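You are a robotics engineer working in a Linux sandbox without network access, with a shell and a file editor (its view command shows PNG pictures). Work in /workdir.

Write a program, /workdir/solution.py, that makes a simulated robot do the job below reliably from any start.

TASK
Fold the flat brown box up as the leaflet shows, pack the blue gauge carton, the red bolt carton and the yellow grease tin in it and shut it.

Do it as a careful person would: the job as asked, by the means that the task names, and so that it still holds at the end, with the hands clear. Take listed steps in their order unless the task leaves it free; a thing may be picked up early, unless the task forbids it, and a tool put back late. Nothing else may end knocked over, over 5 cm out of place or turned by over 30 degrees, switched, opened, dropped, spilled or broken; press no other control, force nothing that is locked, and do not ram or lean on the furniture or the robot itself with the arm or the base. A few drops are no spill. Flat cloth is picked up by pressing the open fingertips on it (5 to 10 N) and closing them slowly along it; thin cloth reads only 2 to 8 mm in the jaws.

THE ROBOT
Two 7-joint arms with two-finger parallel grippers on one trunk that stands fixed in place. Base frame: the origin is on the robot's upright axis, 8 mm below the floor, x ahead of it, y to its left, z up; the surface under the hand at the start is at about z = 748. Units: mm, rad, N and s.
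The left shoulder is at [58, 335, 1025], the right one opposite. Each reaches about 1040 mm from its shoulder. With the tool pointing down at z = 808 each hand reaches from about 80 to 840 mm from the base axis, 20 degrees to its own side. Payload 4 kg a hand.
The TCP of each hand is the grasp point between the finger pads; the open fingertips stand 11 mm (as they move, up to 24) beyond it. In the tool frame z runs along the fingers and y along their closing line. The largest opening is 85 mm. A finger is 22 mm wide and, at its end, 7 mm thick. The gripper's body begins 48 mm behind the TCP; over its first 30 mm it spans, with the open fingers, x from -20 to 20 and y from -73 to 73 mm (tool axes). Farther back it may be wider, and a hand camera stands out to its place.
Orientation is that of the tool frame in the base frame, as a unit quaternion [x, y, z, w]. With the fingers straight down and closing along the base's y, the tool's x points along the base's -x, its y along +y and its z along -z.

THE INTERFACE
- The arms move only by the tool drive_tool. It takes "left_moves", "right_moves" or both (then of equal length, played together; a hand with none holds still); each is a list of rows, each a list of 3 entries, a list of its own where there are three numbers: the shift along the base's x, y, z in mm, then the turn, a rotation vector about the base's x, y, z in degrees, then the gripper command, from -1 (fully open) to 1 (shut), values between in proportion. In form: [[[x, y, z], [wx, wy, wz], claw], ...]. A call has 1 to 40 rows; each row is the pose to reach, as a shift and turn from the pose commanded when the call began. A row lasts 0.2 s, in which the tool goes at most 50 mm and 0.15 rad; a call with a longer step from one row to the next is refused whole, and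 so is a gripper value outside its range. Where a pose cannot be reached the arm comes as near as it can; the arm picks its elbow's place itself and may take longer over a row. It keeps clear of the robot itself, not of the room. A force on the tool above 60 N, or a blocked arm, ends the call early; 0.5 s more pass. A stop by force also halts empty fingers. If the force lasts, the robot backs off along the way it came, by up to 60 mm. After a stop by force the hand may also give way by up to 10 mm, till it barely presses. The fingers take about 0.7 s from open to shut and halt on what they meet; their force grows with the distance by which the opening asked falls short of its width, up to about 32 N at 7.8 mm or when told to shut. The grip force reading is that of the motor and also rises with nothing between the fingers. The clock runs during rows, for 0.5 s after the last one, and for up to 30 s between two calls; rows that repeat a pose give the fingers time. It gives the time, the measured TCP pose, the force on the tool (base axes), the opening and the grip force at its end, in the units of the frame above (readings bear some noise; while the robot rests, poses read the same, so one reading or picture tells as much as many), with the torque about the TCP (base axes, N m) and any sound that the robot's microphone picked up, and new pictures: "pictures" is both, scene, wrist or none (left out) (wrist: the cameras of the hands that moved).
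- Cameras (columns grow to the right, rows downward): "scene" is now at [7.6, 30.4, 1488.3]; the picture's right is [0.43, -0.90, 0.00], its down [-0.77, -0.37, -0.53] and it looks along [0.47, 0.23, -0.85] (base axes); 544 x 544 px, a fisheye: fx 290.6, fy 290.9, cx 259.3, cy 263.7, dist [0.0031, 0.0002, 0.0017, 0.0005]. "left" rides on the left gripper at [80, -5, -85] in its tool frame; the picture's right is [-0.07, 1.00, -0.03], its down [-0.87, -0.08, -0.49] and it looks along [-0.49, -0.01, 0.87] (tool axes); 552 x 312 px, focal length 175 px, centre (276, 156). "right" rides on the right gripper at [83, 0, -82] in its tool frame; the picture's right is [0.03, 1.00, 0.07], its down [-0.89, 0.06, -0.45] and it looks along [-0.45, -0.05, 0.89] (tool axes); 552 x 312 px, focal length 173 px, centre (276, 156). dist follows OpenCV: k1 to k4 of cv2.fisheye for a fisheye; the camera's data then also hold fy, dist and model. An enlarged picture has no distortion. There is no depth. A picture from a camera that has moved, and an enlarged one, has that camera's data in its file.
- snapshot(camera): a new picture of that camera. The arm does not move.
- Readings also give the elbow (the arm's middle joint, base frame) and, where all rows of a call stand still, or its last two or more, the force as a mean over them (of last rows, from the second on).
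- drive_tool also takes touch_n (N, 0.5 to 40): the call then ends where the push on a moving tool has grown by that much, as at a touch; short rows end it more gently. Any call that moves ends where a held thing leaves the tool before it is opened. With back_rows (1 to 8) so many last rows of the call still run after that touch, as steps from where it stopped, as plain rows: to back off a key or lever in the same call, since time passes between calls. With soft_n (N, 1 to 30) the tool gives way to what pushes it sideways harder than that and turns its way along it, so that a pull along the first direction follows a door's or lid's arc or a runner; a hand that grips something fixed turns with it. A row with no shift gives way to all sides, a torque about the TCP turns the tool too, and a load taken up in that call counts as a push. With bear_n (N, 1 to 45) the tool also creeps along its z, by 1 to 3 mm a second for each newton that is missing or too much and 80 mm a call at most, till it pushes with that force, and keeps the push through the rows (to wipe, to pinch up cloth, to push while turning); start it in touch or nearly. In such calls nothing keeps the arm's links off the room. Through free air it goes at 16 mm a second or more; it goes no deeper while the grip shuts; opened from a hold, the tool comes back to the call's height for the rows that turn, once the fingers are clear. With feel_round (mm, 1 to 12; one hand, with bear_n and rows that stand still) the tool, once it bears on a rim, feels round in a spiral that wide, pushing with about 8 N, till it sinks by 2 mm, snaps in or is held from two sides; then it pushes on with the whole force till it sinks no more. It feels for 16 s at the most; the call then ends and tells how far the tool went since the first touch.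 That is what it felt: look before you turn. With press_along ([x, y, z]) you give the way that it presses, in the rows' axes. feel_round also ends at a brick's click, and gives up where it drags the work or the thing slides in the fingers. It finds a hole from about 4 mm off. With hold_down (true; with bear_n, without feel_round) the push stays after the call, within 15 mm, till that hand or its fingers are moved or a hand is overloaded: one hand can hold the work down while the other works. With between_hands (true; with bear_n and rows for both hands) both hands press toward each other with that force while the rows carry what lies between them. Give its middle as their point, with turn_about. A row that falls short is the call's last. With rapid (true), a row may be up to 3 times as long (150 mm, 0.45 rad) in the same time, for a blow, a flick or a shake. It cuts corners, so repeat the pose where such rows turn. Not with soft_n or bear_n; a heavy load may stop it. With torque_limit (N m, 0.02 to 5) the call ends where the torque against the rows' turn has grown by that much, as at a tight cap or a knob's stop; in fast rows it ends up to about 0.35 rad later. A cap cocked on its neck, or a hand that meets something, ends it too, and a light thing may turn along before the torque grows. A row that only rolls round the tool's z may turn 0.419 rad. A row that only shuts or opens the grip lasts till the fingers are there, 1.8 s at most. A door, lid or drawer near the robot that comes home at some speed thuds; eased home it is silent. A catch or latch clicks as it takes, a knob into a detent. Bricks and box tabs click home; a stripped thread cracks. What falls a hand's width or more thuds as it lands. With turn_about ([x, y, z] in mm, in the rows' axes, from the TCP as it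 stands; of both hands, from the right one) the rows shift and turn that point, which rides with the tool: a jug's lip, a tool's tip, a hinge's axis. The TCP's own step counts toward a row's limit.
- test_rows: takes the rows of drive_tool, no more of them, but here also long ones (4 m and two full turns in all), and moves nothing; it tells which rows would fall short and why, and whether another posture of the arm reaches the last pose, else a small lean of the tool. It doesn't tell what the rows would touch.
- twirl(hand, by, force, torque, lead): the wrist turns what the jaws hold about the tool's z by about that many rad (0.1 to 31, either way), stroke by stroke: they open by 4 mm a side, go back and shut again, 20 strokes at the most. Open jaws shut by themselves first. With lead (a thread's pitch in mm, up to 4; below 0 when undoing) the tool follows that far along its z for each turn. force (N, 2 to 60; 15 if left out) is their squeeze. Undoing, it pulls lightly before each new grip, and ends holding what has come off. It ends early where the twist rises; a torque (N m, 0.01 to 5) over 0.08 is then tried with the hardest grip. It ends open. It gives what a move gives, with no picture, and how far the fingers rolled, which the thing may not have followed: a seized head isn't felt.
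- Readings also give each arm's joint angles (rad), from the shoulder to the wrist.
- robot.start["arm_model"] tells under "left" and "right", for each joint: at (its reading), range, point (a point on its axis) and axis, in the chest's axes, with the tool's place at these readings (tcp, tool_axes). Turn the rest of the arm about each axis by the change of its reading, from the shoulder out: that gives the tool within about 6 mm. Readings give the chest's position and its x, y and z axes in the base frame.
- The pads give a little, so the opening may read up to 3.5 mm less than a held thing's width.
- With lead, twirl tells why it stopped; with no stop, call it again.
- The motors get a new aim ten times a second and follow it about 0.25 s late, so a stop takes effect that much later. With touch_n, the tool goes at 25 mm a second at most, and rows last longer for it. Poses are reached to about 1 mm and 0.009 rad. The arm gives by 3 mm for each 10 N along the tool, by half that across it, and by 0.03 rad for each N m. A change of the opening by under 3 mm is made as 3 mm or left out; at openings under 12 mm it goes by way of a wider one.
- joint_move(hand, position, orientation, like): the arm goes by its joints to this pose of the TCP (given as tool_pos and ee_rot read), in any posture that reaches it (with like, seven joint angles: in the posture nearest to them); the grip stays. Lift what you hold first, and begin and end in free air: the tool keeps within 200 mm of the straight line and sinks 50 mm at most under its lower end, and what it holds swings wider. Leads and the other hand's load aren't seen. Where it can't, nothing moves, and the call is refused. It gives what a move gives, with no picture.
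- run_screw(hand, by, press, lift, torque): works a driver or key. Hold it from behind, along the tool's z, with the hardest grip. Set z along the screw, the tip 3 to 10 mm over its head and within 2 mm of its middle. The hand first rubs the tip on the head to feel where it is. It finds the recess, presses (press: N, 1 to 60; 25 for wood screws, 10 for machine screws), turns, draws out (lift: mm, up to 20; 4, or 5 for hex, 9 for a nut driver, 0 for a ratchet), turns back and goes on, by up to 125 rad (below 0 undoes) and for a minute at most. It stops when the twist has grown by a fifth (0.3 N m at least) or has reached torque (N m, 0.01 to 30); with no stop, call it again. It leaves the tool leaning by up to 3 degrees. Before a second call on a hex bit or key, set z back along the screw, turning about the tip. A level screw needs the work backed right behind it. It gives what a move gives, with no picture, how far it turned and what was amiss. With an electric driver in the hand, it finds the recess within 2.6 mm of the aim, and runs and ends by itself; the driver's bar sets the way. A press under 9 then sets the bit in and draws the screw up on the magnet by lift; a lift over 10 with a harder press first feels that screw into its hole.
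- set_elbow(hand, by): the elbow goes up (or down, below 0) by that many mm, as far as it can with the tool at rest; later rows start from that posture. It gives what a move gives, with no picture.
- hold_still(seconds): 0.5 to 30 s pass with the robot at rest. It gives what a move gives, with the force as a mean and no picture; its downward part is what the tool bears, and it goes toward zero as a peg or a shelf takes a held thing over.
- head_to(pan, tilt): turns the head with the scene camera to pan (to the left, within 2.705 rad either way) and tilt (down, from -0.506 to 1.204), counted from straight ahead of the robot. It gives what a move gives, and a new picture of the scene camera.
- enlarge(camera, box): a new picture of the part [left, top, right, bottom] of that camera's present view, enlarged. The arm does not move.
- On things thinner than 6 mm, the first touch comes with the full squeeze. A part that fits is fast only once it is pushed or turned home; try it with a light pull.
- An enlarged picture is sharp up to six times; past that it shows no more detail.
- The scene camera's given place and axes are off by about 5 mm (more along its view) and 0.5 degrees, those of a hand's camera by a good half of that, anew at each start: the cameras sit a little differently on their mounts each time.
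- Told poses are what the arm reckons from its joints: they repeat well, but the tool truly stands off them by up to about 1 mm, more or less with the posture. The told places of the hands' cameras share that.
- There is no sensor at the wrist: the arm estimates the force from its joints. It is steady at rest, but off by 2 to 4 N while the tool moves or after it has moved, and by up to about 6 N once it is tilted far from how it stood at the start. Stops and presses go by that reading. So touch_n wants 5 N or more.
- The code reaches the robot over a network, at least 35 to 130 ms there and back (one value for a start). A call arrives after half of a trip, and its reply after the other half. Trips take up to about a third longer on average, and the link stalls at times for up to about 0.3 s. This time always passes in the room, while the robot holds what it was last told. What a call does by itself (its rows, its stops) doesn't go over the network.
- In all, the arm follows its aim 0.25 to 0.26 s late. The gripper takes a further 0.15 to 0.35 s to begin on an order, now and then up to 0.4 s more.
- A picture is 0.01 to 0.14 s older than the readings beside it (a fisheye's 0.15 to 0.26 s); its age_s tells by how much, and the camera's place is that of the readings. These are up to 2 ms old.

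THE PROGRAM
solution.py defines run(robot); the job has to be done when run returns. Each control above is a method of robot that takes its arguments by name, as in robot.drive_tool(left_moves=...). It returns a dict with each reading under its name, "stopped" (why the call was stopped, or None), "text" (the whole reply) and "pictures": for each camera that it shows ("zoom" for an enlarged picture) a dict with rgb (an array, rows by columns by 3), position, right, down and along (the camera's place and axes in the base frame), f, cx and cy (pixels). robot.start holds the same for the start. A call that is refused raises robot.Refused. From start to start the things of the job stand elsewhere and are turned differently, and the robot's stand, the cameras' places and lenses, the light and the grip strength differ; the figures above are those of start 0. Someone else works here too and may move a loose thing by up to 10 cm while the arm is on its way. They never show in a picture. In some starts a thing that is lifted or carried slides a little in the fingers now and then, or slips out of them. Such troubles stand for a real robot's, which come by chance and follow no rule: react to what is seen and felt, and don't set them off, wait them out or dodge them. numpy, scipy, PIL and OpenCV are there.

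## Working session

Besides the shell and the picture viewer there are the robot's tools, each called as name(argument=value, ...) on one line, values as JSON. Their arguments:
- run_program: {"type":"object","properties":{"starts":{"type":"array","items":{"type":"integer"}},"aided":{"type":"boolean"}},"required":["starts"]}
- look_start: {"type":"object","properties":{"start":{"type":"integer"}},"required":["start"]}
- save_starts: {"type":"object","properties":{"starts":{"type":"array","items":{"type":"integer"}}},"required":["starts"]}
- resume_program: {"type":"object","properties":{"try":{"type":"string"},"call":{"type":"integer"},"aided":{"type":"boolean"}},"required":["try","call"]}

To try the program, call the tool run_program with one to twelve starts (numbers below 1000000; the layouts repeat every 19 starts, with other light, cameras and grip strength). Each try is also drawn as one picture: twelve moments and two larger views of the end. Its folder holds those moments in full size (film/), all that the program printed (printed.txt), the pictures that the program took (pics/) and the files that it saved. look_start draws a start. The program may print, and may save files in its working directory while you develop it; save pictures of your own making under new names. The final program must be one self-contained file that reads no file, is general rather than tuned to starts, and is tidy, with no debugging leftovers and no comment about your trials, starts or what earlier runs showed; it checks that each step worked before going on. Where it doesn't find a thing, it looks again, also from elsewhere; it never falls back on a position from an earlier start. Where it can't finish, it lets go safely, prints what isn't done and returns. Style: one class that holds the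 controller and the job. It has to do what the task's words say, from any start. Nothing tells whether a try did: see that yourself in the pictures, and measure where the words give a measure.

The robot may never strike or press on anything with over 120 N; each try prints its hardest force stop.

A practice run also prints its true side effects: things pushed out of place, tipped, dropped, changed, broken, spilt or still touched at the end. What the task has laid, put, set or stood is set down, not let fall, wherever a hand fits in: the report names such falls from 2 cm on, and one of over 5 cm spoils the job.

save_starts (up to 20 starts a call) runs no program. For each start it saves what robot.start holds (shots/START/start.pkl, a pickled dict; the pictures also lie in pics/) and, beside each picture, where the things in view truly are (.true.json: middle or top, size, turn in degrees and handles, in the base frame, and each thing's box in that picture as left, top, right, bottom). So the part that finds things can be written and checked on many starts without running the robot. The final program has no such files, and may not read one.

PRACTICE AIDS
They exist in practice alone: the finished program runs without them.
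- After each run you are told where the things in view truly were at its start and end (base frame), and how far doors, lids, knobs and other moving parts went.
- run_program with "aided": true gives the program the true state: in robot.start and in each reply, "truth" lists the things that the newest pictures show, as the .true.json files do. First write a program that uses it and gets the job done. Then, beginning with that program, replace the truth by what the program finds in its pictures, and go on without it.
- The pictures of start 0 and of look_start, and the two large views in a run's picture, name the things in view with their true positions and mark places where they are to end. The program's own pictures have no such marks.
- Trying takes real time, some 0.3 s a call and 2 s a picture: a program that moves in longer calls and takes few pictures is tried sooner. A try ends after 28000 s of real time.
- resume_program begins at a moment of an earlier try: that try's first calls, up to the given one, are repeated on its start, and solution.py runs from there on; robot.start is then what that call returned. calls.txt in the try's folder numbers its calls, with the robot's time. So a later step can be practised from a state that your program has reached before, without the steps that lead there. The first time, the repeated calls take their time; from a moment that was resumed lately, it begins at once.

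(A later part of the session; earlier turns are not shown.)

```bash
cd /workdir && cat src/p4_pack.py; cat dev.py; cat mk.sh; cat ed.py; cat lg.sh; cat last.sh; cat sm.py
```

```text
    # ------------------------------------------------------------------ packing

    def survey(self):
        """Where the articles lie that are not yet packed; looks closer where one is not seen."""
        wanted, found = [name for name in ARTICLES if name not in self.packed], {}
        for shift, half in (((60, 0, 0), 130), ((80, 220, 0), 100), ((80, -220, 0), 100)):
            if len(found) < len(wanted):
                view = self.look(WORK_AREA + shift, half)
                seen = {name: self.find_article(view, name) for name in wanted}
                found = {**{name: article for name, article in seen.items() if article}, **found}
        return found

    def plan_grip(self, name, articles):
        """The best way to take an article: (cost, hand, azimuth in the base frame, lean, width)."""
        article, options = articles[name], []
        is_round = name.endswith("tin")
        for twist in range(0, 360, 15 if is_round else 90):
            azimuth = twist if is_round else article["heading"] + twist
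            lengthwise = not is_round and twist % 180 == 90
            width = article["length" if lengthwise else "width"]
            room = 20
            for other in (articles[key] for key in articles if key != name):
                corners = [polar(x, azimuth) + polar(s * (width / 2 + y), azimuth + 90)
                           for x in (-16, 0, 12) for y in (6, 20) for s in (1, -1)]
                corners = (corners + (article["middle"] - other["middle"])[:2]) @ turn(other["heading"])[:2, :2]
                room = min(room, (np.abs(corners) - (other["length"] / 2, other["width"] / 2)).max(1).min())
            for hand, shoulder in SHOULDERS.items():
                for lean in (10, 17, 24, 31, 38):
                    wrist = article["middle"] + (0, 0, 9) - 310 * attitude(azimuth, lean, azimuth + 180)[:, 2]
                    stretch = np.linalg.norm(wrist - shoulder)
                    wound = abs(wrap(azimuth - heading(article["middle"] - shoulder)))
                    if stretch < 722:
                        cost = (stretch / 150 + lean / 12 + wound / 150 + 4 * (lengthwise or lean > 25)
                                + max(0, 6 - room) / 2 + 20 * (room < 0))
                        options.append((cost, hand, azimuth, lean, width))
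        return min(options, default=None)

    def grip_gently(self, hand, width):
        """Closes a little farther each time until the pads just hold: a full grip crushes a carton."""
        opening = min(width + 5, 81)
        while opening > width - 6:
            self.set_jaws(hand, opening + 4, opening)
            force = self.reading[f"{hand}_gripper_force"]
            blocked = self.reading[f"{hand}_gripper_width"] - opening
            if force > 4.4 or (force > 2.5 and blocked > 0.95):
                return
            opening -= 0.3 if force > 2 or blocked > 0.7 else 0.55
        raise RuntimeError("the fingers closed on nothing")

    def set_jaws(self, hand, *openings):
        rows = [[[0, 0, 0], [0, 0, 0], float(max(1 - opening / 42.5, -1))] for opening in openings for _ in range(3)]
        self.call("drive_tool", **{f"{hand}_moves": rows})
        self.opening[hand] = min(openings[-1], 85)

    def pick_up(self, name, articles):
        """Checks the article's place from just above it, then grips it. Returns the grip."""
        for _ in range(4):
            grip = self.plan_grip(name, articles)
            if not grip:
                raise RuntimeError(f"the {name} is out of reach")
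            _, hand, azimuth, lean, width = grip
            self.park("left" if hand == "right" else "right")
            rotation = self.waypoint((self.pose[:3], attitude(azimuth, lean, azimuth + 180)), 0)[1]
            before, opening = articles[name], min(width + 15, 85)
            self.fly(hand, (self.to_box(before["middle"]) + (0, 0, 50), rotation, 85), 190 if self.tip(hand)[2] > 100 else 70)
            articles[name] = article = self.find_article(self.look_from(hand), name)
            if not article:
                raise RuntimeError(f"the {name} is not where it was")
            turned = 0 if name.endswith("tin") else wrap(article["heading"] - before["heading"], 180)
            if np.linalg.norm(article["middle"] - before["middle"]) < 10 and abs(turned) < 8:
                break
        else:
            raise RuntimeError(f"the {name} does not stay in place")
        width = article["length" if width > before["width"] else "width"]
        rotation, place = turn(self.mirror * turned) @ rotation, self.to_box(article["middle"])
        self.move(hand, [(place + (0, 0, 34), rotation, opening)] * 3, 60)
        low = 5 + 11 * np.sin(np.radians(lean))
        if self.move(hand, [(place + (0, 0, low), rotation, opening)], 15, touch_n=6) and self.tip(hand)[2] > low + 4:
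            raise RuntimeError("a finger came down on something")
        self.grip_gently(hand, width)
        return hand, lean > 25 or width > article["width"]

    def set_down(self, hand, height):
        """Lowers the held article until it stands, lets go and lifts the hand."""
        place, rotation, opening = self.here(hand)
        if not self.move(hand, [((*place[:2], height + 8), rotation, opening)], 25, touch_n=6):
            self.touch(hand, [((*place[:2], height - 1.5), rotation, opening)], 5)
        self.load = None
        self.set_jaws(hand, opening + 7)
        self.move(hand, [self.here(hand, (0, 0, 55))], 80)

    def free_spot(self, name, articles):
        """A bare place beside the tray's far wall, for taking an article anew."""
        others = [self.to_box(articles[key]["middle"])[:2] for key in articles if key != name]
        spots = [np.array([x, y]) for x in (145, 170, 195) for y in range(-120, 121, 20)]
        return max(spots, key=lambda spot: min([np.linalg.norm(spot - other) for other in others] + [105])
                   - 0.3 * spot[0] - 0.02 * np.linalg.norm(spot - self.to_box(articles[name]["middle"])[:2]))

    def pack_article(self, name, articles):
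        hand, awkward = self.pick_up(name, articles)
        start, rotation, opening = self.here(hand)
        self.load = name
        self.move(hand, [self.here(hand, (0, 0, 25))], 40)
        if awkward:
            spot = self.free_spot(name, articles)
            radial = heading(spot - self.to_box(SHOULDERS[hand])[:2])
            long_side = heading(self.axes().T @ np.append(polar(1, articles[name]["heading"]), 0))
            rotation = turn(np.clip(wrap(radial - long_side, 180), -50, 50)) @ rotation
            self.fly(hand, ((*spot, start[2] + 27), rotation, opening), start[2] + 27)
            self.set_down(hand, start[2])
            return
        *slot, azimuth = SLOTS[name]
        rotation = turn(azimuth - heading(rotation[:, 0])) @ rotation
        height = start[2] + 58
        if start[1] > 60:  # round the open lid
            self.fly(hand, ((np.sign(start[0]) * 175, 40, height), rotation, opening), height)
        self.fly(hand, ((*slot, height), rotation, opening), height)
        self.set_down(hand, start[2] + BOARD)

    def in_tray(self, view, name):
        """Whether the article's colour shows on the tray's floor, clear of where the lid's parts go."""
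        weights, threshold, (length, width) = ARTICLES[name]
        floor = self.plane((0, 5, BOARD + ARTICLE_HEIGHT), (70, 60), 2)
        coloured = self.sample(view, view["tone"], self.to_base(floor))[..., :2] @ weights > threshold
        return 4 * coloured.sum() > 0.4 * length * width

    def pack(self):
        for _ in range(12):
            self.load = None
            self.park_both()
            view = self.track()
            self.packed = [name for name in ARTICLES if self.in_tray(view, name)]
            if len(self.packed) == len(ARTICLES):
                return
            articles = self.survey()
            grips = {name: self.plan_grip(name, articles) for name in ARTICLES if name in articles}
            ready = sorted((name for name in grips if grips[name]), key=lambda name: grips[name][0] > 20)
            if not ready:
                continue
            try:
                self.pack_article(ready[0], articles)
            except RuntimeError as trouble:
                print(f"pack the {ready[0]}: {trouble}")
        raise RuntimeError("not in the box: " + ", ".join(name for name in ARTICLES if name not in self.packed))

    # ------------------------------------------------------------------ shutting

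    def astride_lid(self, slope, gap=0):
        """The open lid hand with one pad on the lid and the other as a stop behind the back wall."""
        point = polar(70, slope) + polar(BOARD / 2, slope - 90) + (0, WALL + BOARD / 2)
        lean = np.degrees(np.arccos((BOARD / 2 + gap - point[0]) / 80))
        return self.across(np.array([0, END_Y]), 90, 0)(point, lean, 80, 80)

    def swing_lid(self):
        """Brings the lid over until its wings are inside, while the front hand holds the tray by its rim."""
        hand, helper = self.lid_hand, self.front_hand
        front, back = self.across(np.array([0, -END_Y]), -90, 0), self.across(np.array([0, END_Y]), 90, 0)

        def pushing(radius, slope, opening):
            standoff = BOARD / 2 + max(0, 7 * np.sin(np.radians(slope - 130)))
            return back(polar(radius, slope) + polar(standoff, slope - 90) + (0, WALL + BOARD / 2), 50, opening, opening + 7)

        self.fly(helper, front((-6, 56), 45, 22, 22))
        self.touch(helper, [front((-6, 42), 45, 22, 22)], 5)
        self.move(helper, [self.here(helper, (0, 0, -6))], 10)
        self.fly(hand, back((200, 70), 50, 0, 7), 190)
        self.move(hand, [back(polar(160, angle), 50, 0, 7) for angle in range(25, 76, 10)] + [pushing(85, 90, 0)], 80)
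        self.move(hand, [pushing(75, 105, 30), pushing(75, 120, 60), pushing(76, 132, 80), pushing(77, 142, 80),
                         self.astride_lid(147, 3)], 30)

    def tuck_flap(self):
        """The front hand bends the flap in behind the front wall while the lid comes down."""
        hand, helper = self.lid_hand, self.front_hand
        front = self.across(np.array([0, -END_Y]), -90, 0)

        def on_flap(slope, flap, radius):
            y, z = polar(LID, slope) + polar(radius, slope + flap) + polar(BOARD / 2, slope + flap - 90)
            return front((-(2 * END_Y + 4 + y), z + WALL + BOARD / 2), 45, 22, 29)  # the back wall yields 4 mm

        self.move(helper, [front((-3, 58), 45, 22, 22), front((35, 70), 45, 22, 29), front((35, 100), 45, 22, 29)], 60)
        self.move(hand, [self.astride_lid(153, 1), self.astride_lid(159)], 25)
        self.move(helper, [on_flap(159, flap, 28) for flap in (25, 40, 55, 70, 85, 98)], 25)
        for asked, *finger in ((165, 163, 101, 28), (169, 165, 101, 25), (171, 166, 100, 22), (173, 168, 96, 18)):
            self.drive({hand: [self.astride_lid(asked)], helper: [on_flap(*finger)]}, 25)
        self.move(helper, [front((60, 90), 45, 22, 29)], 80)
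        self.move(hand, [self.astride_lid(177, 2)] + [self.astride_lid(182, 3)] * 10, 15)
        self.move(hand, [self.astride_lid(175, 6), self.astride_lid(160, 10)], 30)

    def shut(self):
        def close(_):
            self.swing_lid()
            self.tuck_flap()

        def stays_shut():
            self.park_both()
            self.wait(3)
            self.folds.update({"back wall": 88, "lid": 92, "flap": 88})
            return 86 <= self.fit_fold(self.track(), "lid") <= 98

        self.ensure("shut the lid", close, stays_shut, 1)

    # ------------------------------------------------------------------ the job

    def run(self):
        steps = [
            ("lay the blank out", self.lay_out),
            ("raise the sides", self.raise_sides),
            ("fold the ears in", self.fold_ears),
            ("roll and lock the front wall", self.fold_front),
            ("raise the back wall", self.raise_back),
            ("fold the lid's flap and wings", self.fold_lid_parts),
            ("pack the articles", self.pack),
            ("shut the lid", self.shut),
        ]
        for index, (_, step) in enumerate(steps):
            try:
                step()
            except (RuntimeError, self.robot.Refused) as trouble:
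                print(f"Gave up: {trouble}. Not done: {', '.join(name for name, _ in steps[index:])}.")
                return
        print("The box is folded, packed and shut.")


def run(robot):
    BoxPacker(robot).run()


# ---------------------------------------------------------------- development wrapper
import pickle, sys, traceback
SHORT={'left side':'Ls','right side':'Rs','left front ear':'LFe','right front ear':'RFe','left back ear':'LBe','right back ear':'RBe','front wall':'F','wall top':'T','inner wall':'I','back wall':'B','lid':'Lid','left lid wing':'Lw','right lid wing':'Rw','lid flap':'Fl'}
def log(*a):
    with open('log.txt','a') as f: f.write(' '.join(map(str,a)).replace(', ',',')+'\n')
def print(*a): log('!',*a)
r1=lambda v: np.round(np.array(v,float),1).tolist()
def caller():
    f=sys._getframe(2)
    while f.f_code.co_name in('move','drive','touch','call','<lambda>'): f=f.f_back
    return f.f_code.co_name
class Dev(BoxPacker):
    n=0; T={}; old={}; seen=[]
    def call(s,control,**a):
        if s.n>750: raise ValueError('call cap')
        r=super().call(control,**a); s.n+=1
        s.now={t['name']:t for t in r.get('truth',[])}; s.T.update(s.now)
        x=[l for l in r['text'].split('\n') if l and not l.startswith(('left_','right_','left joints','right joints','clock','chest','head','picture','stops so')) and 'times; it' not in l and 'as was asked' not in l and control not in('enlarge','snapshot') and 'bear_n' not in a]
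        if x: log('! TXT',s.n,caller(),' '.join(x)[:220])
        return r
    def ang(s):
        b=s.now.get('flat brown box')
        new={v:f"{s.now['flat brown box '+k]['now']:.0f}".replace('-0','0') for k,v in SHORT.items() if 'flat brown box '+k in s.now}
        if b: new['box']=f"{b['centre']},{b['yaw']},{b['tilt']}".replace('.0','')
        out=' '.join(f'{k}={v}' for k,v in new.items() if s.old.get(k,'0')!=v); s.old.update(new); return out
    def drive(s,ways,speed,**o):
        try: return super().drive(ways,speed,**o)
        finally:
            h=list(ways)[0]; F=lambda h:np.round(s.axes().T@s.reading[h+'_ft_force']).astype(int).tolist()
            log(' ',s.n,caller(),h[0],r1(s.tip(h)),'F',F(h),F('left' if h=='right' else 'right'),'w',s.reading[h+'_gripper_width'],s.reading[h+'_gripper_force'] if s.load else '',s.ang(),'STOP' if s.reading['stopped'] else '',np.degrees(s.reading[h+'_joint angles']).astype(int).tolist() if caller()=='fly' else '')
    def set_jaws(s,h,*w):
        super().set_jaws(h,*w); log(' ',s.n,'jaws',round(w[-1],2),s.reading[h+'_gripper_width'],s.reading[h+'_gripper_force'])
    def err(s,tag):
        b=s.now.get('flat brown box')
        if b and s.lying=='floor': log('*',s.n,tag,r1(s.pose[:3]+[0,0,1.5]-b['centre']),r1(wrap(s.pose[3]-b['yaw'])))
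        else: log('*',s.n,tag,'at',r1(s.pose))
    def track(s):
        v=super().track(); s.err('track'); return v
    def calibrate(s,h):
        super().calibrate(h); s.err('calib'); log('  hand',{h:r1(e) for h,e in s.hand_error.items()})
    def fit_pose(s,v,p,free=(0,1,3)):
        q,m=super().fit_pose(v,p,free); log('  fit',r1(q),round(float(m),2)); return q,m
    def fit_fold(s,v,name):
        a=super().fit_fold(v,name); far,near=('right','left') if s.mirror>0 else ('left','right')
        log('*',s.n,'fold',name,a,s.now.get('flat brown box '+name.replace('far',far).replace('near',near),{}).get('now')); return a
    def find_article(s,v,name,level=0.):
        a=super().find_article(v,name,level); t=s.now.get(name)
        if a and t: log('*',s.n,name.split()[0],r1((a['middle']-t['centre'])[:2]),r1([a['length']-t['size'][0],a['width']-t['size'][1]]),'' if 'tin' in name else r1(wrap(a['heading']-t['yaw'],180)))
        else: log('*',s.n,name.split()[0],a and {k:r1(x) for k,x in a.items()})
        return a
    def choose_place(s,v):
        g=super().choose_place(v); log('* goal',r1(g),'from',r1(s.pose)); return g
    def pick_up(s,name,articles):
        g=s.plan_grip(name,articles); log('* grip',name,g and (g[1],r1([g[0],*g[2:]]))); return super().pick_up(name,articles)
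    def state(s):
        return {k:v for k,v in s.__dict__.items() if k not in('robot','reading','now')}|{'scene':s.scene and {**s.scene,'rgb':np.zeros((544,1))}}
STEPS=['lay_out','raise_sides','fold_ears','fold_front','raise_back','fold_lid_parts','pack','shut']
def staged(name):
    def f(s):
        if STEPS.index(name)<STEPS.index(FIRST) or STEPS.index(name)>STEPS.index(LAST): return
        log('#',name,'call',s.n,'t',s.reading['clock']); open(f'state_{name}.txt','w').write(pickle.dumps(s.state()).hex()); getattr(BoxPacker,name)(s)
    return f
for _n in STEPS: setattr(Dev,_n,staged(_n))
def run(robot):
    d=Dev(robot)
    if STATE: d.__dict__.update(pickle.loads(bytes.fromhex(STATE)))
    try: exp(d) if 'exp' in globals() else d.run()
    except Exception: log('! CRASH',traceback.format_exc()[-900:])
    log('# end',d.n,d.reading['clock'],' '.join(f'{k}={v}' for k,v in d.old.items()))
#!/bin/bash
# mk.sh final | mk.sh [last] | mk.sh RUN first [last]
cat src/p*.py > solution.py
if [ "$1" != final ]; then
  cat dev.py >> solution.py
  if [[ "$1" =~ ^[0-9] ]]; then d=$(ls -d runs/$1* | head -1); echo "FIRST='$2'; LAST='${3:-shut}'; STATE='$(cat $d/state_$2.txt)'" >> solution.py; grep "^# $2" $d/log.txt
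  else echo "FIRST='lay_out'; LAST='${1:-shut}'; STATE=None" >> solution.py; fi
  [ -n "$EXP" ] && cat $EXP >> solution.py
fi
python3 -m py_compile solution.py
import glob
def rep(old,new,count=1):
    hits=[p for p in sorted(glob.glob('src/p*.py'))+['dev.py'] if old in open(p).read()]
    assert len(hits)==1,(hits,old)
    t=open(hits[0]).read(); assert count==0 or t.count(old)==count,(t.count(old),old)
    open(hits[0],'w').write(t.replace(old,new))
def fn(name,new):
    "replace a whole method"
    import re
    for p in sorted(glob.glob('src/p*.py')):
        t=open(p).read(); m=re.search(r'(    @staticmethod\n)?    def '+name+r'\(',t)
        if m:
            e=re.search(r'\n\n(    (def |@|# ---)|\ndef )',t[m.end():]); end=m.end()+e.start()+1 if e else len(t.rstrip('\n'))+1
            open(p,'w').write(t[:m.start()]+new.strip('\n')+'\n'+t[end:] if new.strip() else t[:m.start()]+t[end+1:]); return
    raise KeyError(name)
#!/bin/bash
# lg.sh [run-glob] [exclude regex]
d=$(ls -d runs/${1:-*} | tail -1); grep -v "^  fit \|^  [0-9]* fly ${2:+\\|$2}" $d/log.txt | cut -c1-${W:-170}
#!/bin/bash
d=$(ls -d runs/* | tail -1); echo $d; cat $d/log.txt | cut -c1-${2:-330}
python3 -c "
from tools import *
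f=[x for x in sorted(glob.glob('$d/pics/*.png')) if '/000_' not in x and 'scene' not in x]
if f: sheet(f[-${3:-6}:],'pics/s.png',${1:-3} if len(f)!=4 else 2,w=(1260//${1:-3} if len(f)>2 else None))
"
import sys,glob,re
run=sys.argv[1] if len(sys.argv)>1 else sorted(glob.glob('runs/*'))[-1][5:8]
for d in sorted(glob.glob(f'runs/{run}*'),key=lambda d:int(d.split('start')[1])):
    print('==',d[5:]); seen=set(); stage=''
    for l in open(d+'/log.txt'):
        l=l.rstrip()
        if l.startswith('# end'): print(l[:170])
        elif l.startswith('#'): stage=l.split()[1]+'@'+l.split()[3]
        elif l.startswith('!') and 'heard: click,click' not in l and 'roll_front stopped in row' not in l:
            k=re.sub(r'[\d.]+','',l)
            if k not in seen: print(stage,l[1:].replace('out of reach,approached as far as the arm can','OOR').replace(' (1 is at the shoulder)','').split('Not done')[0][:900 if 'CRASH' in l else 170])
            seen.add(k)
        elif not l.startswith((' ','*','!')): print(l)
        elif ' fold ' in l and l.startswith('*') and 'None' not in l and abs(float(l.split()[-1])-float(l.split()[-2]))>6: print(l)
        elif ' track [' in l and max(abs(float(v)) for v in re.findall(r'-?\d+\.\d',l))>3 and stage[:3]!='lay': print(stage,l)
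```

```bash
cd /workdir; ls runs | tail -20; python3 sm.py 054
```

```text
046_start0
046_start1
046_start13
046_start18
047_start18
048_start1
049_start1
050_start1
051_start18
052_start18
053_start0
054_start0
054_start1
054_start13
054_start18
054_start2
054_start3
055_start1
056_start1
057_start0
== 054_start0
fold_front@106  lock the front wall: the inner wall is not between the fingers
* 127 fold front wall 61 24.6
fold_front@106  lock the front wall: not yet done
* 139 fold front wall 64 23.4
* 151 fold front wall 63 18.7
* 164 fold front wall 62 17.4
fold_front@106  Gave up: could not lock the front wall. 
# end 164 468.0 Ls=79 LFe=82 LBe=82 F=17 T=58 I=6 B=0 Lw=0 Rw=0 Fl=0 box=[498,-59,750],-1,0 Rs=79 RFe=80 RBe=81 Lid=0
== 054_start1
fold_front@109  lock the front wall: not yet done
pack@255 * 256 track [26.1,-1.7,-44.5] 23.4
pack@255  TXT 273 set_jaws heard: crack stopped in row 6 (right hand): the held thing left the tool; the commanded pose is now the measured one
pack@255 * 288 track [5.8,12.8,-11.5] 2.1
pack@255 * 311 track [2.1,-9.5,-11.5] 3.9
pack@255  pack the blue gauge carton: the blue gauge carton is not where it was
pack@255 * 317 track [1.6,-9.5,-11.5] 4.0
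pack@255  TXT 343 fly right hand OOR: row 2 (row 2: joint 4 at its end; short by 25.0 mm and 0.0 rad) stopped in row 3 (right hand): the arm was blocked (hand on the other arm)
pack@255  Gave up: the arm was stopped: stopped in row 3 (right hand): the arm was blocked (hand on the other arm); the commanded pose is now the measured one. 
# end 343 870.5 Ls=89 RFe=90 LBe=84 B=38 Lid=-1 Lw=94 Rw=95 Fl=50 box=[250,451,748],-1,0 Rs=89 LFe=90 RBe=84 F=90 T=80 I=99
== 054_start2
fold_front@106  lock the front wall: the inner wall is not between the fingers
* 128 fold front wall 59 22.3
fold_front@106  lock the front wall: not yet done
fold_front@106  TXT 161 fly left hand OOR: row 3 (row 3: the arm would meet the other arm; short by 22.0 mm and 0.0 rad)
* 166 fold front wall 17 8.0
fold_front@106  TXT 184 lock_front left hand OOR: row 1 (row 1: the arm would meet the other arm; short by 20.0 mm and 0.0 rad)
== 054_start3
fold_front@106  lock the front wall: the inner wall is not between the fingers
* 128 fold front wall 59 25.0
fold_front@106  lock the front wall: not yet done
fold_front@106  TXT 182 lock_front left hand OOR: row 3 (row 3: the arm would meet the other arm; short by 20.0 mm and 0.0 rad)
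fold_front@106  TXT 191 fly left hand OOR: row 1 (row 1: the arm would meet the other arm; short by 31.0 mm and 0.0 rad)
== 054_start13
lay_out@0  slide the blank into place: the side is not between the fingers
lay_out@0  slide the blank into place: not yet done
lay_out@0  slide the blank into place: the panel's edge was not felt
lay_out@0  Gave up: could not slide the blank into place. 
# end 86 232.3 Ls=5 LFe=0 LBe=0 F=0 T=0 I=0 Lid=0 Lw=0 Fl=0 box=[643,51,745],7,0 Rs=0 RFe=0 RBe=0 B=0 Rw=0
== 054_start18
fold_lid_parts@176  fold the near wing: not yet done
fold_lid_parts@176  Gave up: could not fold the near wing. 
# end 275 775.9 Ls=89 RFe=90 LBe=84 F=90 T=80 I=99 B=38 Lid=0 Lw=96 Fl=55 box=[486,-11,794],-176,38 Rs=89 LFe=90 RBe=84 Rw=2
```

```bash
cd /workdir && ./lg.sh 054_start13 | sed -n 1,75p
```

```text
# lay_out call 0 t 0.0
* goal [532.0,16.0,750.2,-12.0] from [615.3,45.4,750.2,2.9]
  7 feel_bench r [0.5,0.1,-5.8] F [-1,-1,0] [-1,-1,0] w 0.0  box=[635,49,745],2,0 STOP 
* 13 calib [-0.9,-0.1,-1.7] 0.7
  hand {'left': [0.0,0.0,0.0],'right': [2.8,-0.9,-1.7]}
  15 hold l [1.9,24.2,6.4] F [-9,6,36] [-2,0,-1] w 0.0  box=[637,48,745],2,0  
* 16 track [-1.4,-0.1,-1.7] 0.6
  18 pry r [-96.6,-30.8,22.6] F [-1,-1,-1] [-7,4,35] w 85.0  box=[638,47,745],2,0  
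  19 pry r [-94.7,-30.0,4.6] F [-1,-1,-1] [-7,4,35] w 85.0    
  20 pry r [-93.6,-30.2,2.7] F [-1,-1,0] [-6,4,35] w 85.0   STOP 
  21 pry r [-83.3,-29.8,2.7] F [-4,0,0] [-6,3,35] w 85.0   STOP 
  22 pry r [-74.6,-31.5,16.3] F [-11,-3,-3] [0,1,34] w 85.4  Ls=16 box=[644,47,745],3,0  
  23 pry r [-92.6,-29.8,12.4] F [0,-1,-2] [0,1,34] w 85.0  Ls=1  
  24 pry r [-91.3,-31.0,5.2] F [0,-1,-2] [0,1,34] w 85.0    
  25 pry r [-91.2,-31.1,3.4] F [0,-1,-2] [0,1,34] w 85.0   STOP 
  26 pry r [-76.9,-29.6,2.9] F [-3,0,-1] [0,1,34] w 85.0   STOP 
  27 pry r [-53.8,-29.5,39.3] F [-1,-1,-2] [0,1,34] w 85.0  Ls=2  
  28 pry r [-85.5,-29.3,25.4] F [-1,-1,-2] [0,1,34] w 85.0    
  29 push_over r [-84.7,-29.6,9.3] F [-1,-1,-1] [0,1,34] w 70.6    
  30 push_over r [-45.6,-29.2,33.0] F [0,0,-1] [0,1,34] w 70.6    
  31 pinch r [-78.9,-29.3,28.1] F [-1,-1,0] [0,1,34] w 0.0    
! slide the blank into place: the side is not between the fingers
  33 release_hold l [-2.0,26.7,11.5] F [0,-1,1] [0,-1,-2] w 0.0  box=[636,49,745],3,0  
* 35 track [-1.2,-0.4,-1.7] 0.5
* 35 fold near side 2 None
! slide the blank into place: not yet done
  37 hold l [1.9,23.5,6.7] F [-9,4,36] [-1,0,-2] w 0.0  box=[638,48,745],3,0  
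* 38 track [-0.7,-0.1,-1.7] 0.5
  40 pry r [-96.5,-29.2,23.2] F [-1,-2,-2] [-7,3,34] w 84.6    
  41 pry r [-94.1,-29.4,5.4] F [-1,-1,-2] [-7,3,34] w 84.6    
  42 pry r [-93.7,-29.4,3.1] F [-1,-1,-2] [-6,3,34] w 84.6   STOP 
  43 pry r [-83.5,-30.1,2.7] F [-4,-1,0] [-6,2,34] w 85.0  Ls=1 box=[640,47,745],3,0 STOP 
  44 pry r [-72.7,-31.2,15.6] F [-13,-3,-3] [3,2,35] w 85.4  Ls=17 box=[647,49,745],4,0  
  45 pry r [-92.9,-29.7,12.6] F [-1,0,-1] [3,2,35] w 84.6  Ls=3  
  46 pry r [-91.0,-30.0,5.7] F [-1,-1,-1] [2,2,35] w 84.6    
  47 pry r [-90.7,-30.4,3.5] F [0,-2,0] [2,2,35] w 84.6   STOP 
  48 pry r [-75.1,-29.0,2.6] F [-5,-2,0] [3,2,35] w 85.0    
! slide the blank into place: the panel's edge was not felt
  50 release_hold l [-1.7,25.6,12.1] F [-1,0,0] [0,-1,-2] w 0.0  box=[638,49,745],4,0  
* 52 track [-0.7,0.1,-1.7] 0.5
* 52 fold near side 4 None
! slide the blank into place: not yet done
  54 hold l [1.0,23.5,6.5] F [-7,5,35] [0,0,-1] w 0.0  box=[640,48,745],4,0  
* 55 track [-1.4,-0.1,-1.7] 0.4
  57 pry r [-97.3,-29.8,22.9] F [-1,-1,-1] [-6,5,35] w 84.6    
  58 pry r [-94.5,-29.9,5.1] F [-2,0,-1] [-6,5,35] w 84.6    
  59 pry r [-94.2,-29.8,2.6] F [-1,0,-1] [-5,3,34] w 84.6   STOP 
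  60 pry r [-83.1,-29.6,2.8] F [-3,-1,1] [-4,3,34] w 85.0   STOP 
  61 pry r [-71.0,-31.0,12.0] F [-14,-4,-2] [5,2,34] w 85.4  Ls=17 box=[650,49,745],6,0  
  62 pry r [-91.1,-29.9,12.3] F [-1,-1,-1] [4,2,34] w 84.6  Ls=4  
  63 pry r [-90.2,-29.3,5.7] F [-1,-1,-2] [4,2,34] w 84.6    
  64 pry r [-90.8,-29.5,3.3] F [-1,-1,-1] [4,2,34] w 84.6   STOP 
  65 pry r [-73.3,-30.2,2.5] F [-5,0,1] [4,2,34] w 85.0    
! slide the blank into place: the panel's edge was not felt
  67 release_hold l [-1.6,26.4,11.8] F [1,0,-1] [-1,0,-1] w 0.0  box=[640,49,745],6,0  
* 69 track [-1.2,0.4,-1.7] -0.2
* 69 fold near side 3 None
! slide the blank into place: not yet done
  71 hold l [1.9,23.6,6.4] F [-9,4,36] [-1,-1,0] w 0.0  box=[643,49,745],5,0  
* 72 track [-1.2,-0.6,-1.7] 0.8
  74 pry r [-95.8,-30.0,21.6] F [-1,0,-2] [-8,3,35] w 84.6    
  75 pry r [-94.8,-30.1,5.1] F [-2,-1,-2] [-8,3,35] w 84.6    
  76 pry r [-94.2,-30.5,3.2] F [-2,-1,-1] [-8,3,35] w 84.6  box=[644,48,745],5,0 STOP 
  77 pry r [-83.8,-29.8,2.8] F [-4,0,0] [-8,3,35] w 85.0   STOP 
  78 pry r [-69.5,-31.2,11.8] F [-16,-4,-1] [7,1,33] w 85.4  Ls=16 box=[655,51,745],7,0  
  79 pry r [-92.7,-30.1,12.6] F [-2,-1,0] [6,1,34] w 84.6  Ls=4  
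  80 pry r [-91.0,-29.9,4.4] F [-2,-1,0] [6,1,34] w 84.6    
  81 pry r [-92.0,-29.8,3.3] F [-1,-1,0] [6,1,34] w 84.6   STOP 
  82 pry r [-72.3,-30.2,3.0] F [-3,-1,2] [6,1,34] w 85.0  box=[654,51,745],7,0  
! slide the blank into place: the panel's edge was not felt
  84 release_hold l [-3.4,26.0,11.6] F [0,0,0] [-1,-1,0] w 0.0  box=[643,51,745],7,0  
* 86 track [-1.7,-0.4,-1.7] 0.3
* 86 fold near side 4 None
! slide the blank into place: not yet done
! Gave up: could not slide the blank into place. Not done: lay the blank out,raise the sides,fold the ears in,roll and lock the front wall,raise the back wall,fold the li
```

```bash
cd /workdir && ./lg.sh 054_start18 | sed -n '/^# fold_lid_parts/,$p' | head -64 | cut -c1-150
```

```text
# fold_lid_parts call 176 t 482.3
  178 hold l [1.9,152.5,4.2] F [-5,-10,36] [2,3,-3] w 0.0  Lid=3 box=[485,-10,794],179,38  
  179 fold_lid_parts r [0.3,260.0,15.5] F [1,2,0] [-4,-10,34] w 19.9  Lid=0 Fl=56  
  180 push_over r [0.5,267.5,9.5] F [0,2,2] [-4,-9,33] w 40.0  Fl=36  
  181 push_over r [0.2,229.7,33.6] F [2,3,2] [-4,-9,34] w 40.3  Fl=112  
  182 crease r [0.3,275.8,80.9] F [1,-1,1] [-4,-9,34] w 40.0  Fl=56  
* 184 track at [478.8,7.9,748.1,181.1]
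  186 pry r [82.9,204.3,21.5] F [1,-1,0] [-4,-10,35] w 84.8    
  187 pry r [80.5,204.8,4.7] F [1,-1,2] [-3,-10,35] w 84.8    
  188 pry r [81.9,204.2,3.0] F [0,-1,3] [-3,-10,35] w 84.8  box=[485,-11,794],179,38 STOP 
  189 pry r [73.7,205.7,3.5] F [2,-1,4] [-3,-10,34] w 85.1   STOP 
  190 pry r [69.7,205.7,17.7] F [15,1,3] [-4,-10,35] w 85.7  Lw=24  
  191 pry r [82.2,204.5,9.0] F [0,-1,1] [-3,-10,35] w 84.8  Lw=8  
  192 pry r [80.8,204.0,3.5] F [1,-1,3] [-3,-9,34] w 84.8    
  193 pry r [82.9,204.1,2.8] F [0,-1,2] [-3,-10,35] w 85.1   STOP 
  194 pry r [73.1,205.4,3.1] F [3,-1,3] [-3,-10,35] w 85.1   STOP 
  195 pry r [53.8,204.9,29.5] F [6,-1,2] [-3,-9,35] w 85.1  Lw=62  
  196 pry r [79.4,205.8,18.2] F [0,-1,1] [-3,-9,34] w 84.8  Lw=30  
  197 push_over r [77.0,204.7,5.4] F [1,-1,1] [-3,-10,35] w 70.0    
  198 push_over r [17.6,204.4,15.2] F [2,0,6] [-3,-9,34] w 70.0  Lw=158  
  200 crease r [62.3,205.2,81.8] F [1,-1,1] [-2,-9,34] w 70.0  Lw=96  
* 203 track at [478.8,7.9,748.1,181.1]
* 203 fold far wing 96 None
  205 pry r [-82.6,205.2,22.4] F [1,0,0] [-2,-8,34] w 84.8    
  206 pry r [-80.7,205.3,5.5] F [2,-2,1] [-2,-8,34] w 84.8    
  207 pry r [-79.7,204.7,3.3] F [1,-1,1] [-2,-8,34] w 84.8   STOP 
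  208 pry r [-73.1,205.7,3.1] F [-1,0,3] [-2,-8,34] w 85.1   STOP 
  209 pry r [-67.3,207.3,13.5] F [-11,2,0] [0,-6,34] w 85.7  Rw=16 Fl=55 box=[486,-11,794],-180,38  
  210 pry r [-81.8,204.9,11.7] F [0,-1,0] [0,-6,34] w 84.8  Rw=1  
  211 pry r [-80.9,204.5,4.6] F [1,0,0] [0,-6,34] w 84.8    
  212 pry r [-80.7,204.5,3.4] F [1,0,1] [0,-6,34] w 84.8   STOP 
  213 pry r [-69.8,205.1,2.9] F [0,-1,2] [0,-6,33] w 85.1   STOP 
  214 pry r [-48.1,204.9,31.4] F [1,0,0] [0,-6,34] w 84.8    
  215 pry r [-75.7,204.8,21.5] F [1,0,0] [0,-6,34] w 84.8    
  216 push_over r [-74.0,205.8,7.0] F [1,-1,1] [0,-6,34] w 70.0  Rw=0  
  217 push_over r [-13.4,205.5,14.9] F [1,-1,1] [0,-6,34] w 70.0  Rw=1  
  219 crease r [-59.3,205.1,83.9] F [1,-1,0] [0,-6,33] w 70.0    
* 221 track at [479.6,6.9,748.1,182.0]
* 221 fold near wing 2 None
! fold the near wing: not yet done
  223 pry r [-82.8,205.2,22.4] F [1,-1,-1] [1,-5,33] w 84.8    
  224 pry r [-80.2,205.5,5.4] F [1,0,1] [1,-5,34] w 84.8    
  225 pry r [-79.6,205.1,3.7] F [2,0,1] [0,-6,34] w 84.8   STOP 
  226 pry r [-73.5,204.8,3.1] F [1,-1,0] [1,-6,34] w 84.8   STOP 
  227 pry r [-67.4,206.5,12.6] F [-14,3,0] [3,-4,33] w 85.7  Rw=16 box=[487,-12,794],-179,38  
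  228 pry r [-82.5,204.8,12.3] F [2,-1,0] [3,-4,34] w 84.8  Rw=2  
  229 pry r [-80.8,205.0,5.3] F [1,-1,0] [3,-4,34] w 84.8    
  230 pry r [-81.2,204.8,3.4] F [1,0,2] [3,-4,34] w 84.8   STOP 
  231 pry r [-69.9,205.6,3.4] F [0,0,0] [3,-4,34] w 84.8  Rw=3 STOP 
  232 pry r [-47.9,204.6,30.5] F [0,0,0] [3,-4,34] w 84.8  Rw=2  
  233 pry r [-75.5,204.7,20.0] F [2,-1,0] [3,-4,33] w 84.8    
  234 push_over r [-76.8,204.8,5.5] F [-3,-2,1] [3,-4,33] w 70.3    
  235 push_over r [-12.7,204.7,13.2] F [0,-1,0] [3,-4,33] w 70.0    
  237 crease r [-59.0,204.9,82.8] F [0,-1,0] [3,-3,33] w 70.0    
* 239 track at [479.6,6.7,748.1,182.9]
* 239 fold near wing 4 None
! fold the near wing: not yet done
  241 pry r [-82.4,204.3,22.5] F [1,0,-1] [3,-3,33] w 84.8    
  242 pry r [-80.0,204.6,4.5] F [1,1,1] [3,-4,34] w 84.8    
  243 pry r [-80.8,204.6,3.7] F [0,-1,2] [3,-4,33] w 84.8   STOP 
  244 pry r [-73.3,205.0,3.1] F [0,-1,0] [3,-3,33] w 84.8   STOP 
  245 pry r [-66.1,207.2,10.7] F [-18,4,0] [6,-3,34] w 85.7  Rw=15 box=[487,-11,794],-178,38  
  246 pry r [-82.4,205.0,12.7] F [2,-1,-1] [6,-3,34] w 84.8  Rw=3  
  247 pry r [-80.5,205.7,5.1] F [0,-1,1] [5,-3,34] w 84.8    
```

```bash
cd /workdir && for s in 0 1 2 3 18; do echo == $s; grep -h " pry " runs/054_start$s/log.txt | awk '{print}' | grep -v STOP | grep -E "Ls=|Rs=|F=|Fl=|Lw=|Rw=" | head -16 | sed -E 's/ +/ /g; s/box=.*//; s/w [0-9.]+//' | cut -c1-90 | paste - - ; done
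```

```text
== 0
 22 pry r [-81.0,-31.2,19.3] F [-13,-3,1] [0,7,34]  Ls=21 	 23 pry r [-95.3,-29.8,13.2] F [1,0,0] [0,7,34]  Ls=6 
 27 pry r [-61.1,-30.1,40.5] F [-5,-1,2] [0,6,33]  Ls=61 	 28 pry r [-89.5,-29.4,24.8] F [1,0,0] [0,6,34]  Ls=30 
 56 pry l [78.5,32.2,23.2] F [15,3,3] [-8,-2,36]  Rs=25 	 57 pry l [93.4,29.5,12.5] F [0,0,2] [-7,-2,35]  Rs=9 
 61 pry l [59.3,31.3,38.4] F [5,1,1] [-7,-1,35]  Rs=62 	 62 pry l [88.3,29.0,23.0] F [-1,0,3] [-7,-1,35]  Rs=30 
== 1
 23 pry l [-81.0,31.2,18.7] F [-14,4,1] [-1,-11,35]  Ls=20 	 24 pry l [-94.1,30.1,13.0] F [2,1,-2] [-1,-11,35]  Ls=5 
 28 pry l [-61.4,30.3,39.5] F [-5,1,3] [0,-10,34]  Ls=60 	 29 pry l [-89.6,30.2,24.6] F [2,1,-1] [0,-10,34]  Ls=28 
 59 pry l [79.3,31.4,22.3] F [14,2,3] [-4,-8,34]  Rs=26 	 60 pry l [93.6,29.2,11.4] F [0,1,0] [-4,-8,34]  Rs=10 
 64 pry l [59.3,30.6,37.4] F [6,2,-2] [-4,-7,34]  Rs=64 	 65 pry l [89.3,29.5,21.8] F [1,1,2] [-4,-7,34]  Rs=31 
 122 pry r [0.3,-132.0,24.1] F [0,0,0] [-2,4,34]  F=1 T=9 I=11 	 192 pry l [1.4,244.8,17.5] F [2,17,2] [-6,-8,35]  Fl=23 
 193 pry l [-1.0,257.5,11.2] F [1,1,1] [-6,-8,35]  Fl=8 	 197 pry l [0.3,229.7,31.6] F [0,7,2] [-6,-8,34]  Fl=61 
 198 pry l [-0.2,255.0,20.3] F [1,-1,2] [-6,-8,35]  Fl=29 	 221 pry l [69.9,205.7,17.2] F [18,2,2] [-6,-15,34]  Rw=24 
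 222 pry l [82.3,204.5,9.2] F [0,0,1] [-5,-15,34]  Rw=8 	 226 pry l [56.1,205.2,30.8] F [8,1,1] [-6,-14,34]  Rw=59 
== 2
 22 pry r [-78.8,-32.1,17.0] F [-12,-4,1] [1,3,33]  Ls=18 	 23 pry r [-93.6,-30.0,12.5] F [1,0,1] [0,4,35]  Ls=3 
 27 pry r [-60.1,-29.8,40.4] F [-7,-1,4] [0,2,34]  Ls=59 	 28 pry r [-87.6,-30.5,24.0] F [1,0,0] [0,2,34]  Ls=28 
 56 pry l [78.8,32.5,20.7] F [12,1,0] [-6,-4,35]  Rs=25 	 57 pry l [93.7,29.8,10.6] F [-1,1,-2] [-6,-4,34]  Rs=9 
 61 pry l [58.7,30.4,37.0] F [4,-1,-1] [-6,-3,34]  Rs=63 	 62 pry l [89.1,29.9,22.2] F [-1,1,0] [-6,-3,34]  Rs=31 
 120 pry r [-0.4,-132.2,22.2] F [1,1,0] [0,1,34]  F=1 T=8 I=13 	
== 3
 22 pry r [-81.1,-30.4,17.9] F [-17,0,1] [-3,9,33]  Ls=20 	 23 pry r [-93.4,-29.9,12.7] F [1,0,-1] [-3,9,34]  Ls=5 
 27 pry r [-61.1,-30.1,40.4] F [-6,0,4] [-2,8,33]  Ls=61 	 28 pry r [-89.6,-29.8,24.1] F [0,0,0] [-3,8,34]  Ls=29 
 56 pry l [80.3,30.0,22.5] F [15,-1,2] [-3,-5,36]  Rs=26 	 57 pry l [94.2,29.6,9.8] F [0,1,0] [-4,-5,36]  Rs=10 
 61 pry l [60.2,31.2,37.5] F [4,-1,1] [-3,-5,36]  Rs=64 	 62 pry l [89.9,29.7,22.0] F [0,-1,1] [-3,-5,36]  Rs=31 
 119 pry r [0.8,-132.6,22.7] F [1,0,1] [-3,5,34]  F=1 T=9 I=11 	
== 18
 22 pry l [-77.1,-31.8,16.2] F [-9,-5,-2] [3,4,35]  Rs=21 	 23 pry l [-94.0,-29.5,10.5] F [1,-1,0] [4,4,35]  Rs=5 
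 27 pry l [-56.8,-29.5,36.4] F [-5,-1,2] [4,2,35]  Rs=61 	 28 pry l [-85.6,-30.4,21.5] F [1,-1,0] [4,3,35]  Rs=29 
 57 pry r [77.6,33.4,22.8] F [13,2,1] [-3,-5,35]  Ls=25 	 58 pry r [93.2,29.8,12.5] F [0,-1,1] [-3,-5,34]  Ls=8 
 62 pry r [58.6,30.5,38.3] F [5,1,2] [-3,-4,34]  Ls=62 	 63 pry r [88.0,29.6,22.8] F [1,0,1] [-2,-4,34]  Ls=30 
 121 pry l [-0.6,-130.8,22.1] F [3,0,0] [0,5,36]  F=1 T=8 I=13 	 161 pry r [0.2,245.3,14.2] F [1,12,1] [-4,-8,34]  Lid=2 Fl=3 
 162 pry r [-0.1,258.7,10.6] F [0,-1,1] [-4,-8,34]  Lid=0 Fl=1 	 166 pry r [0.1,225.1,31.2] F [1,0,2] [-3,-8,35]  Fl=11 
 190 pry r [69.7,205.7,17.7] F [15,1,3] [-4,-10,35]  Lw=24 	 191 pry r [82.2,204.5,9.0] F [0,-1,1] [-3,-10,35]  Lw=8 
 195 pry r [53.8,204.9,29.5] F [6,-1,2] [-3,-9,35]  Lw=62 	 196 pry r [79.4,205.8,18.2] F [0,-1,1] [-3,-9,34]  Lw=30 
```

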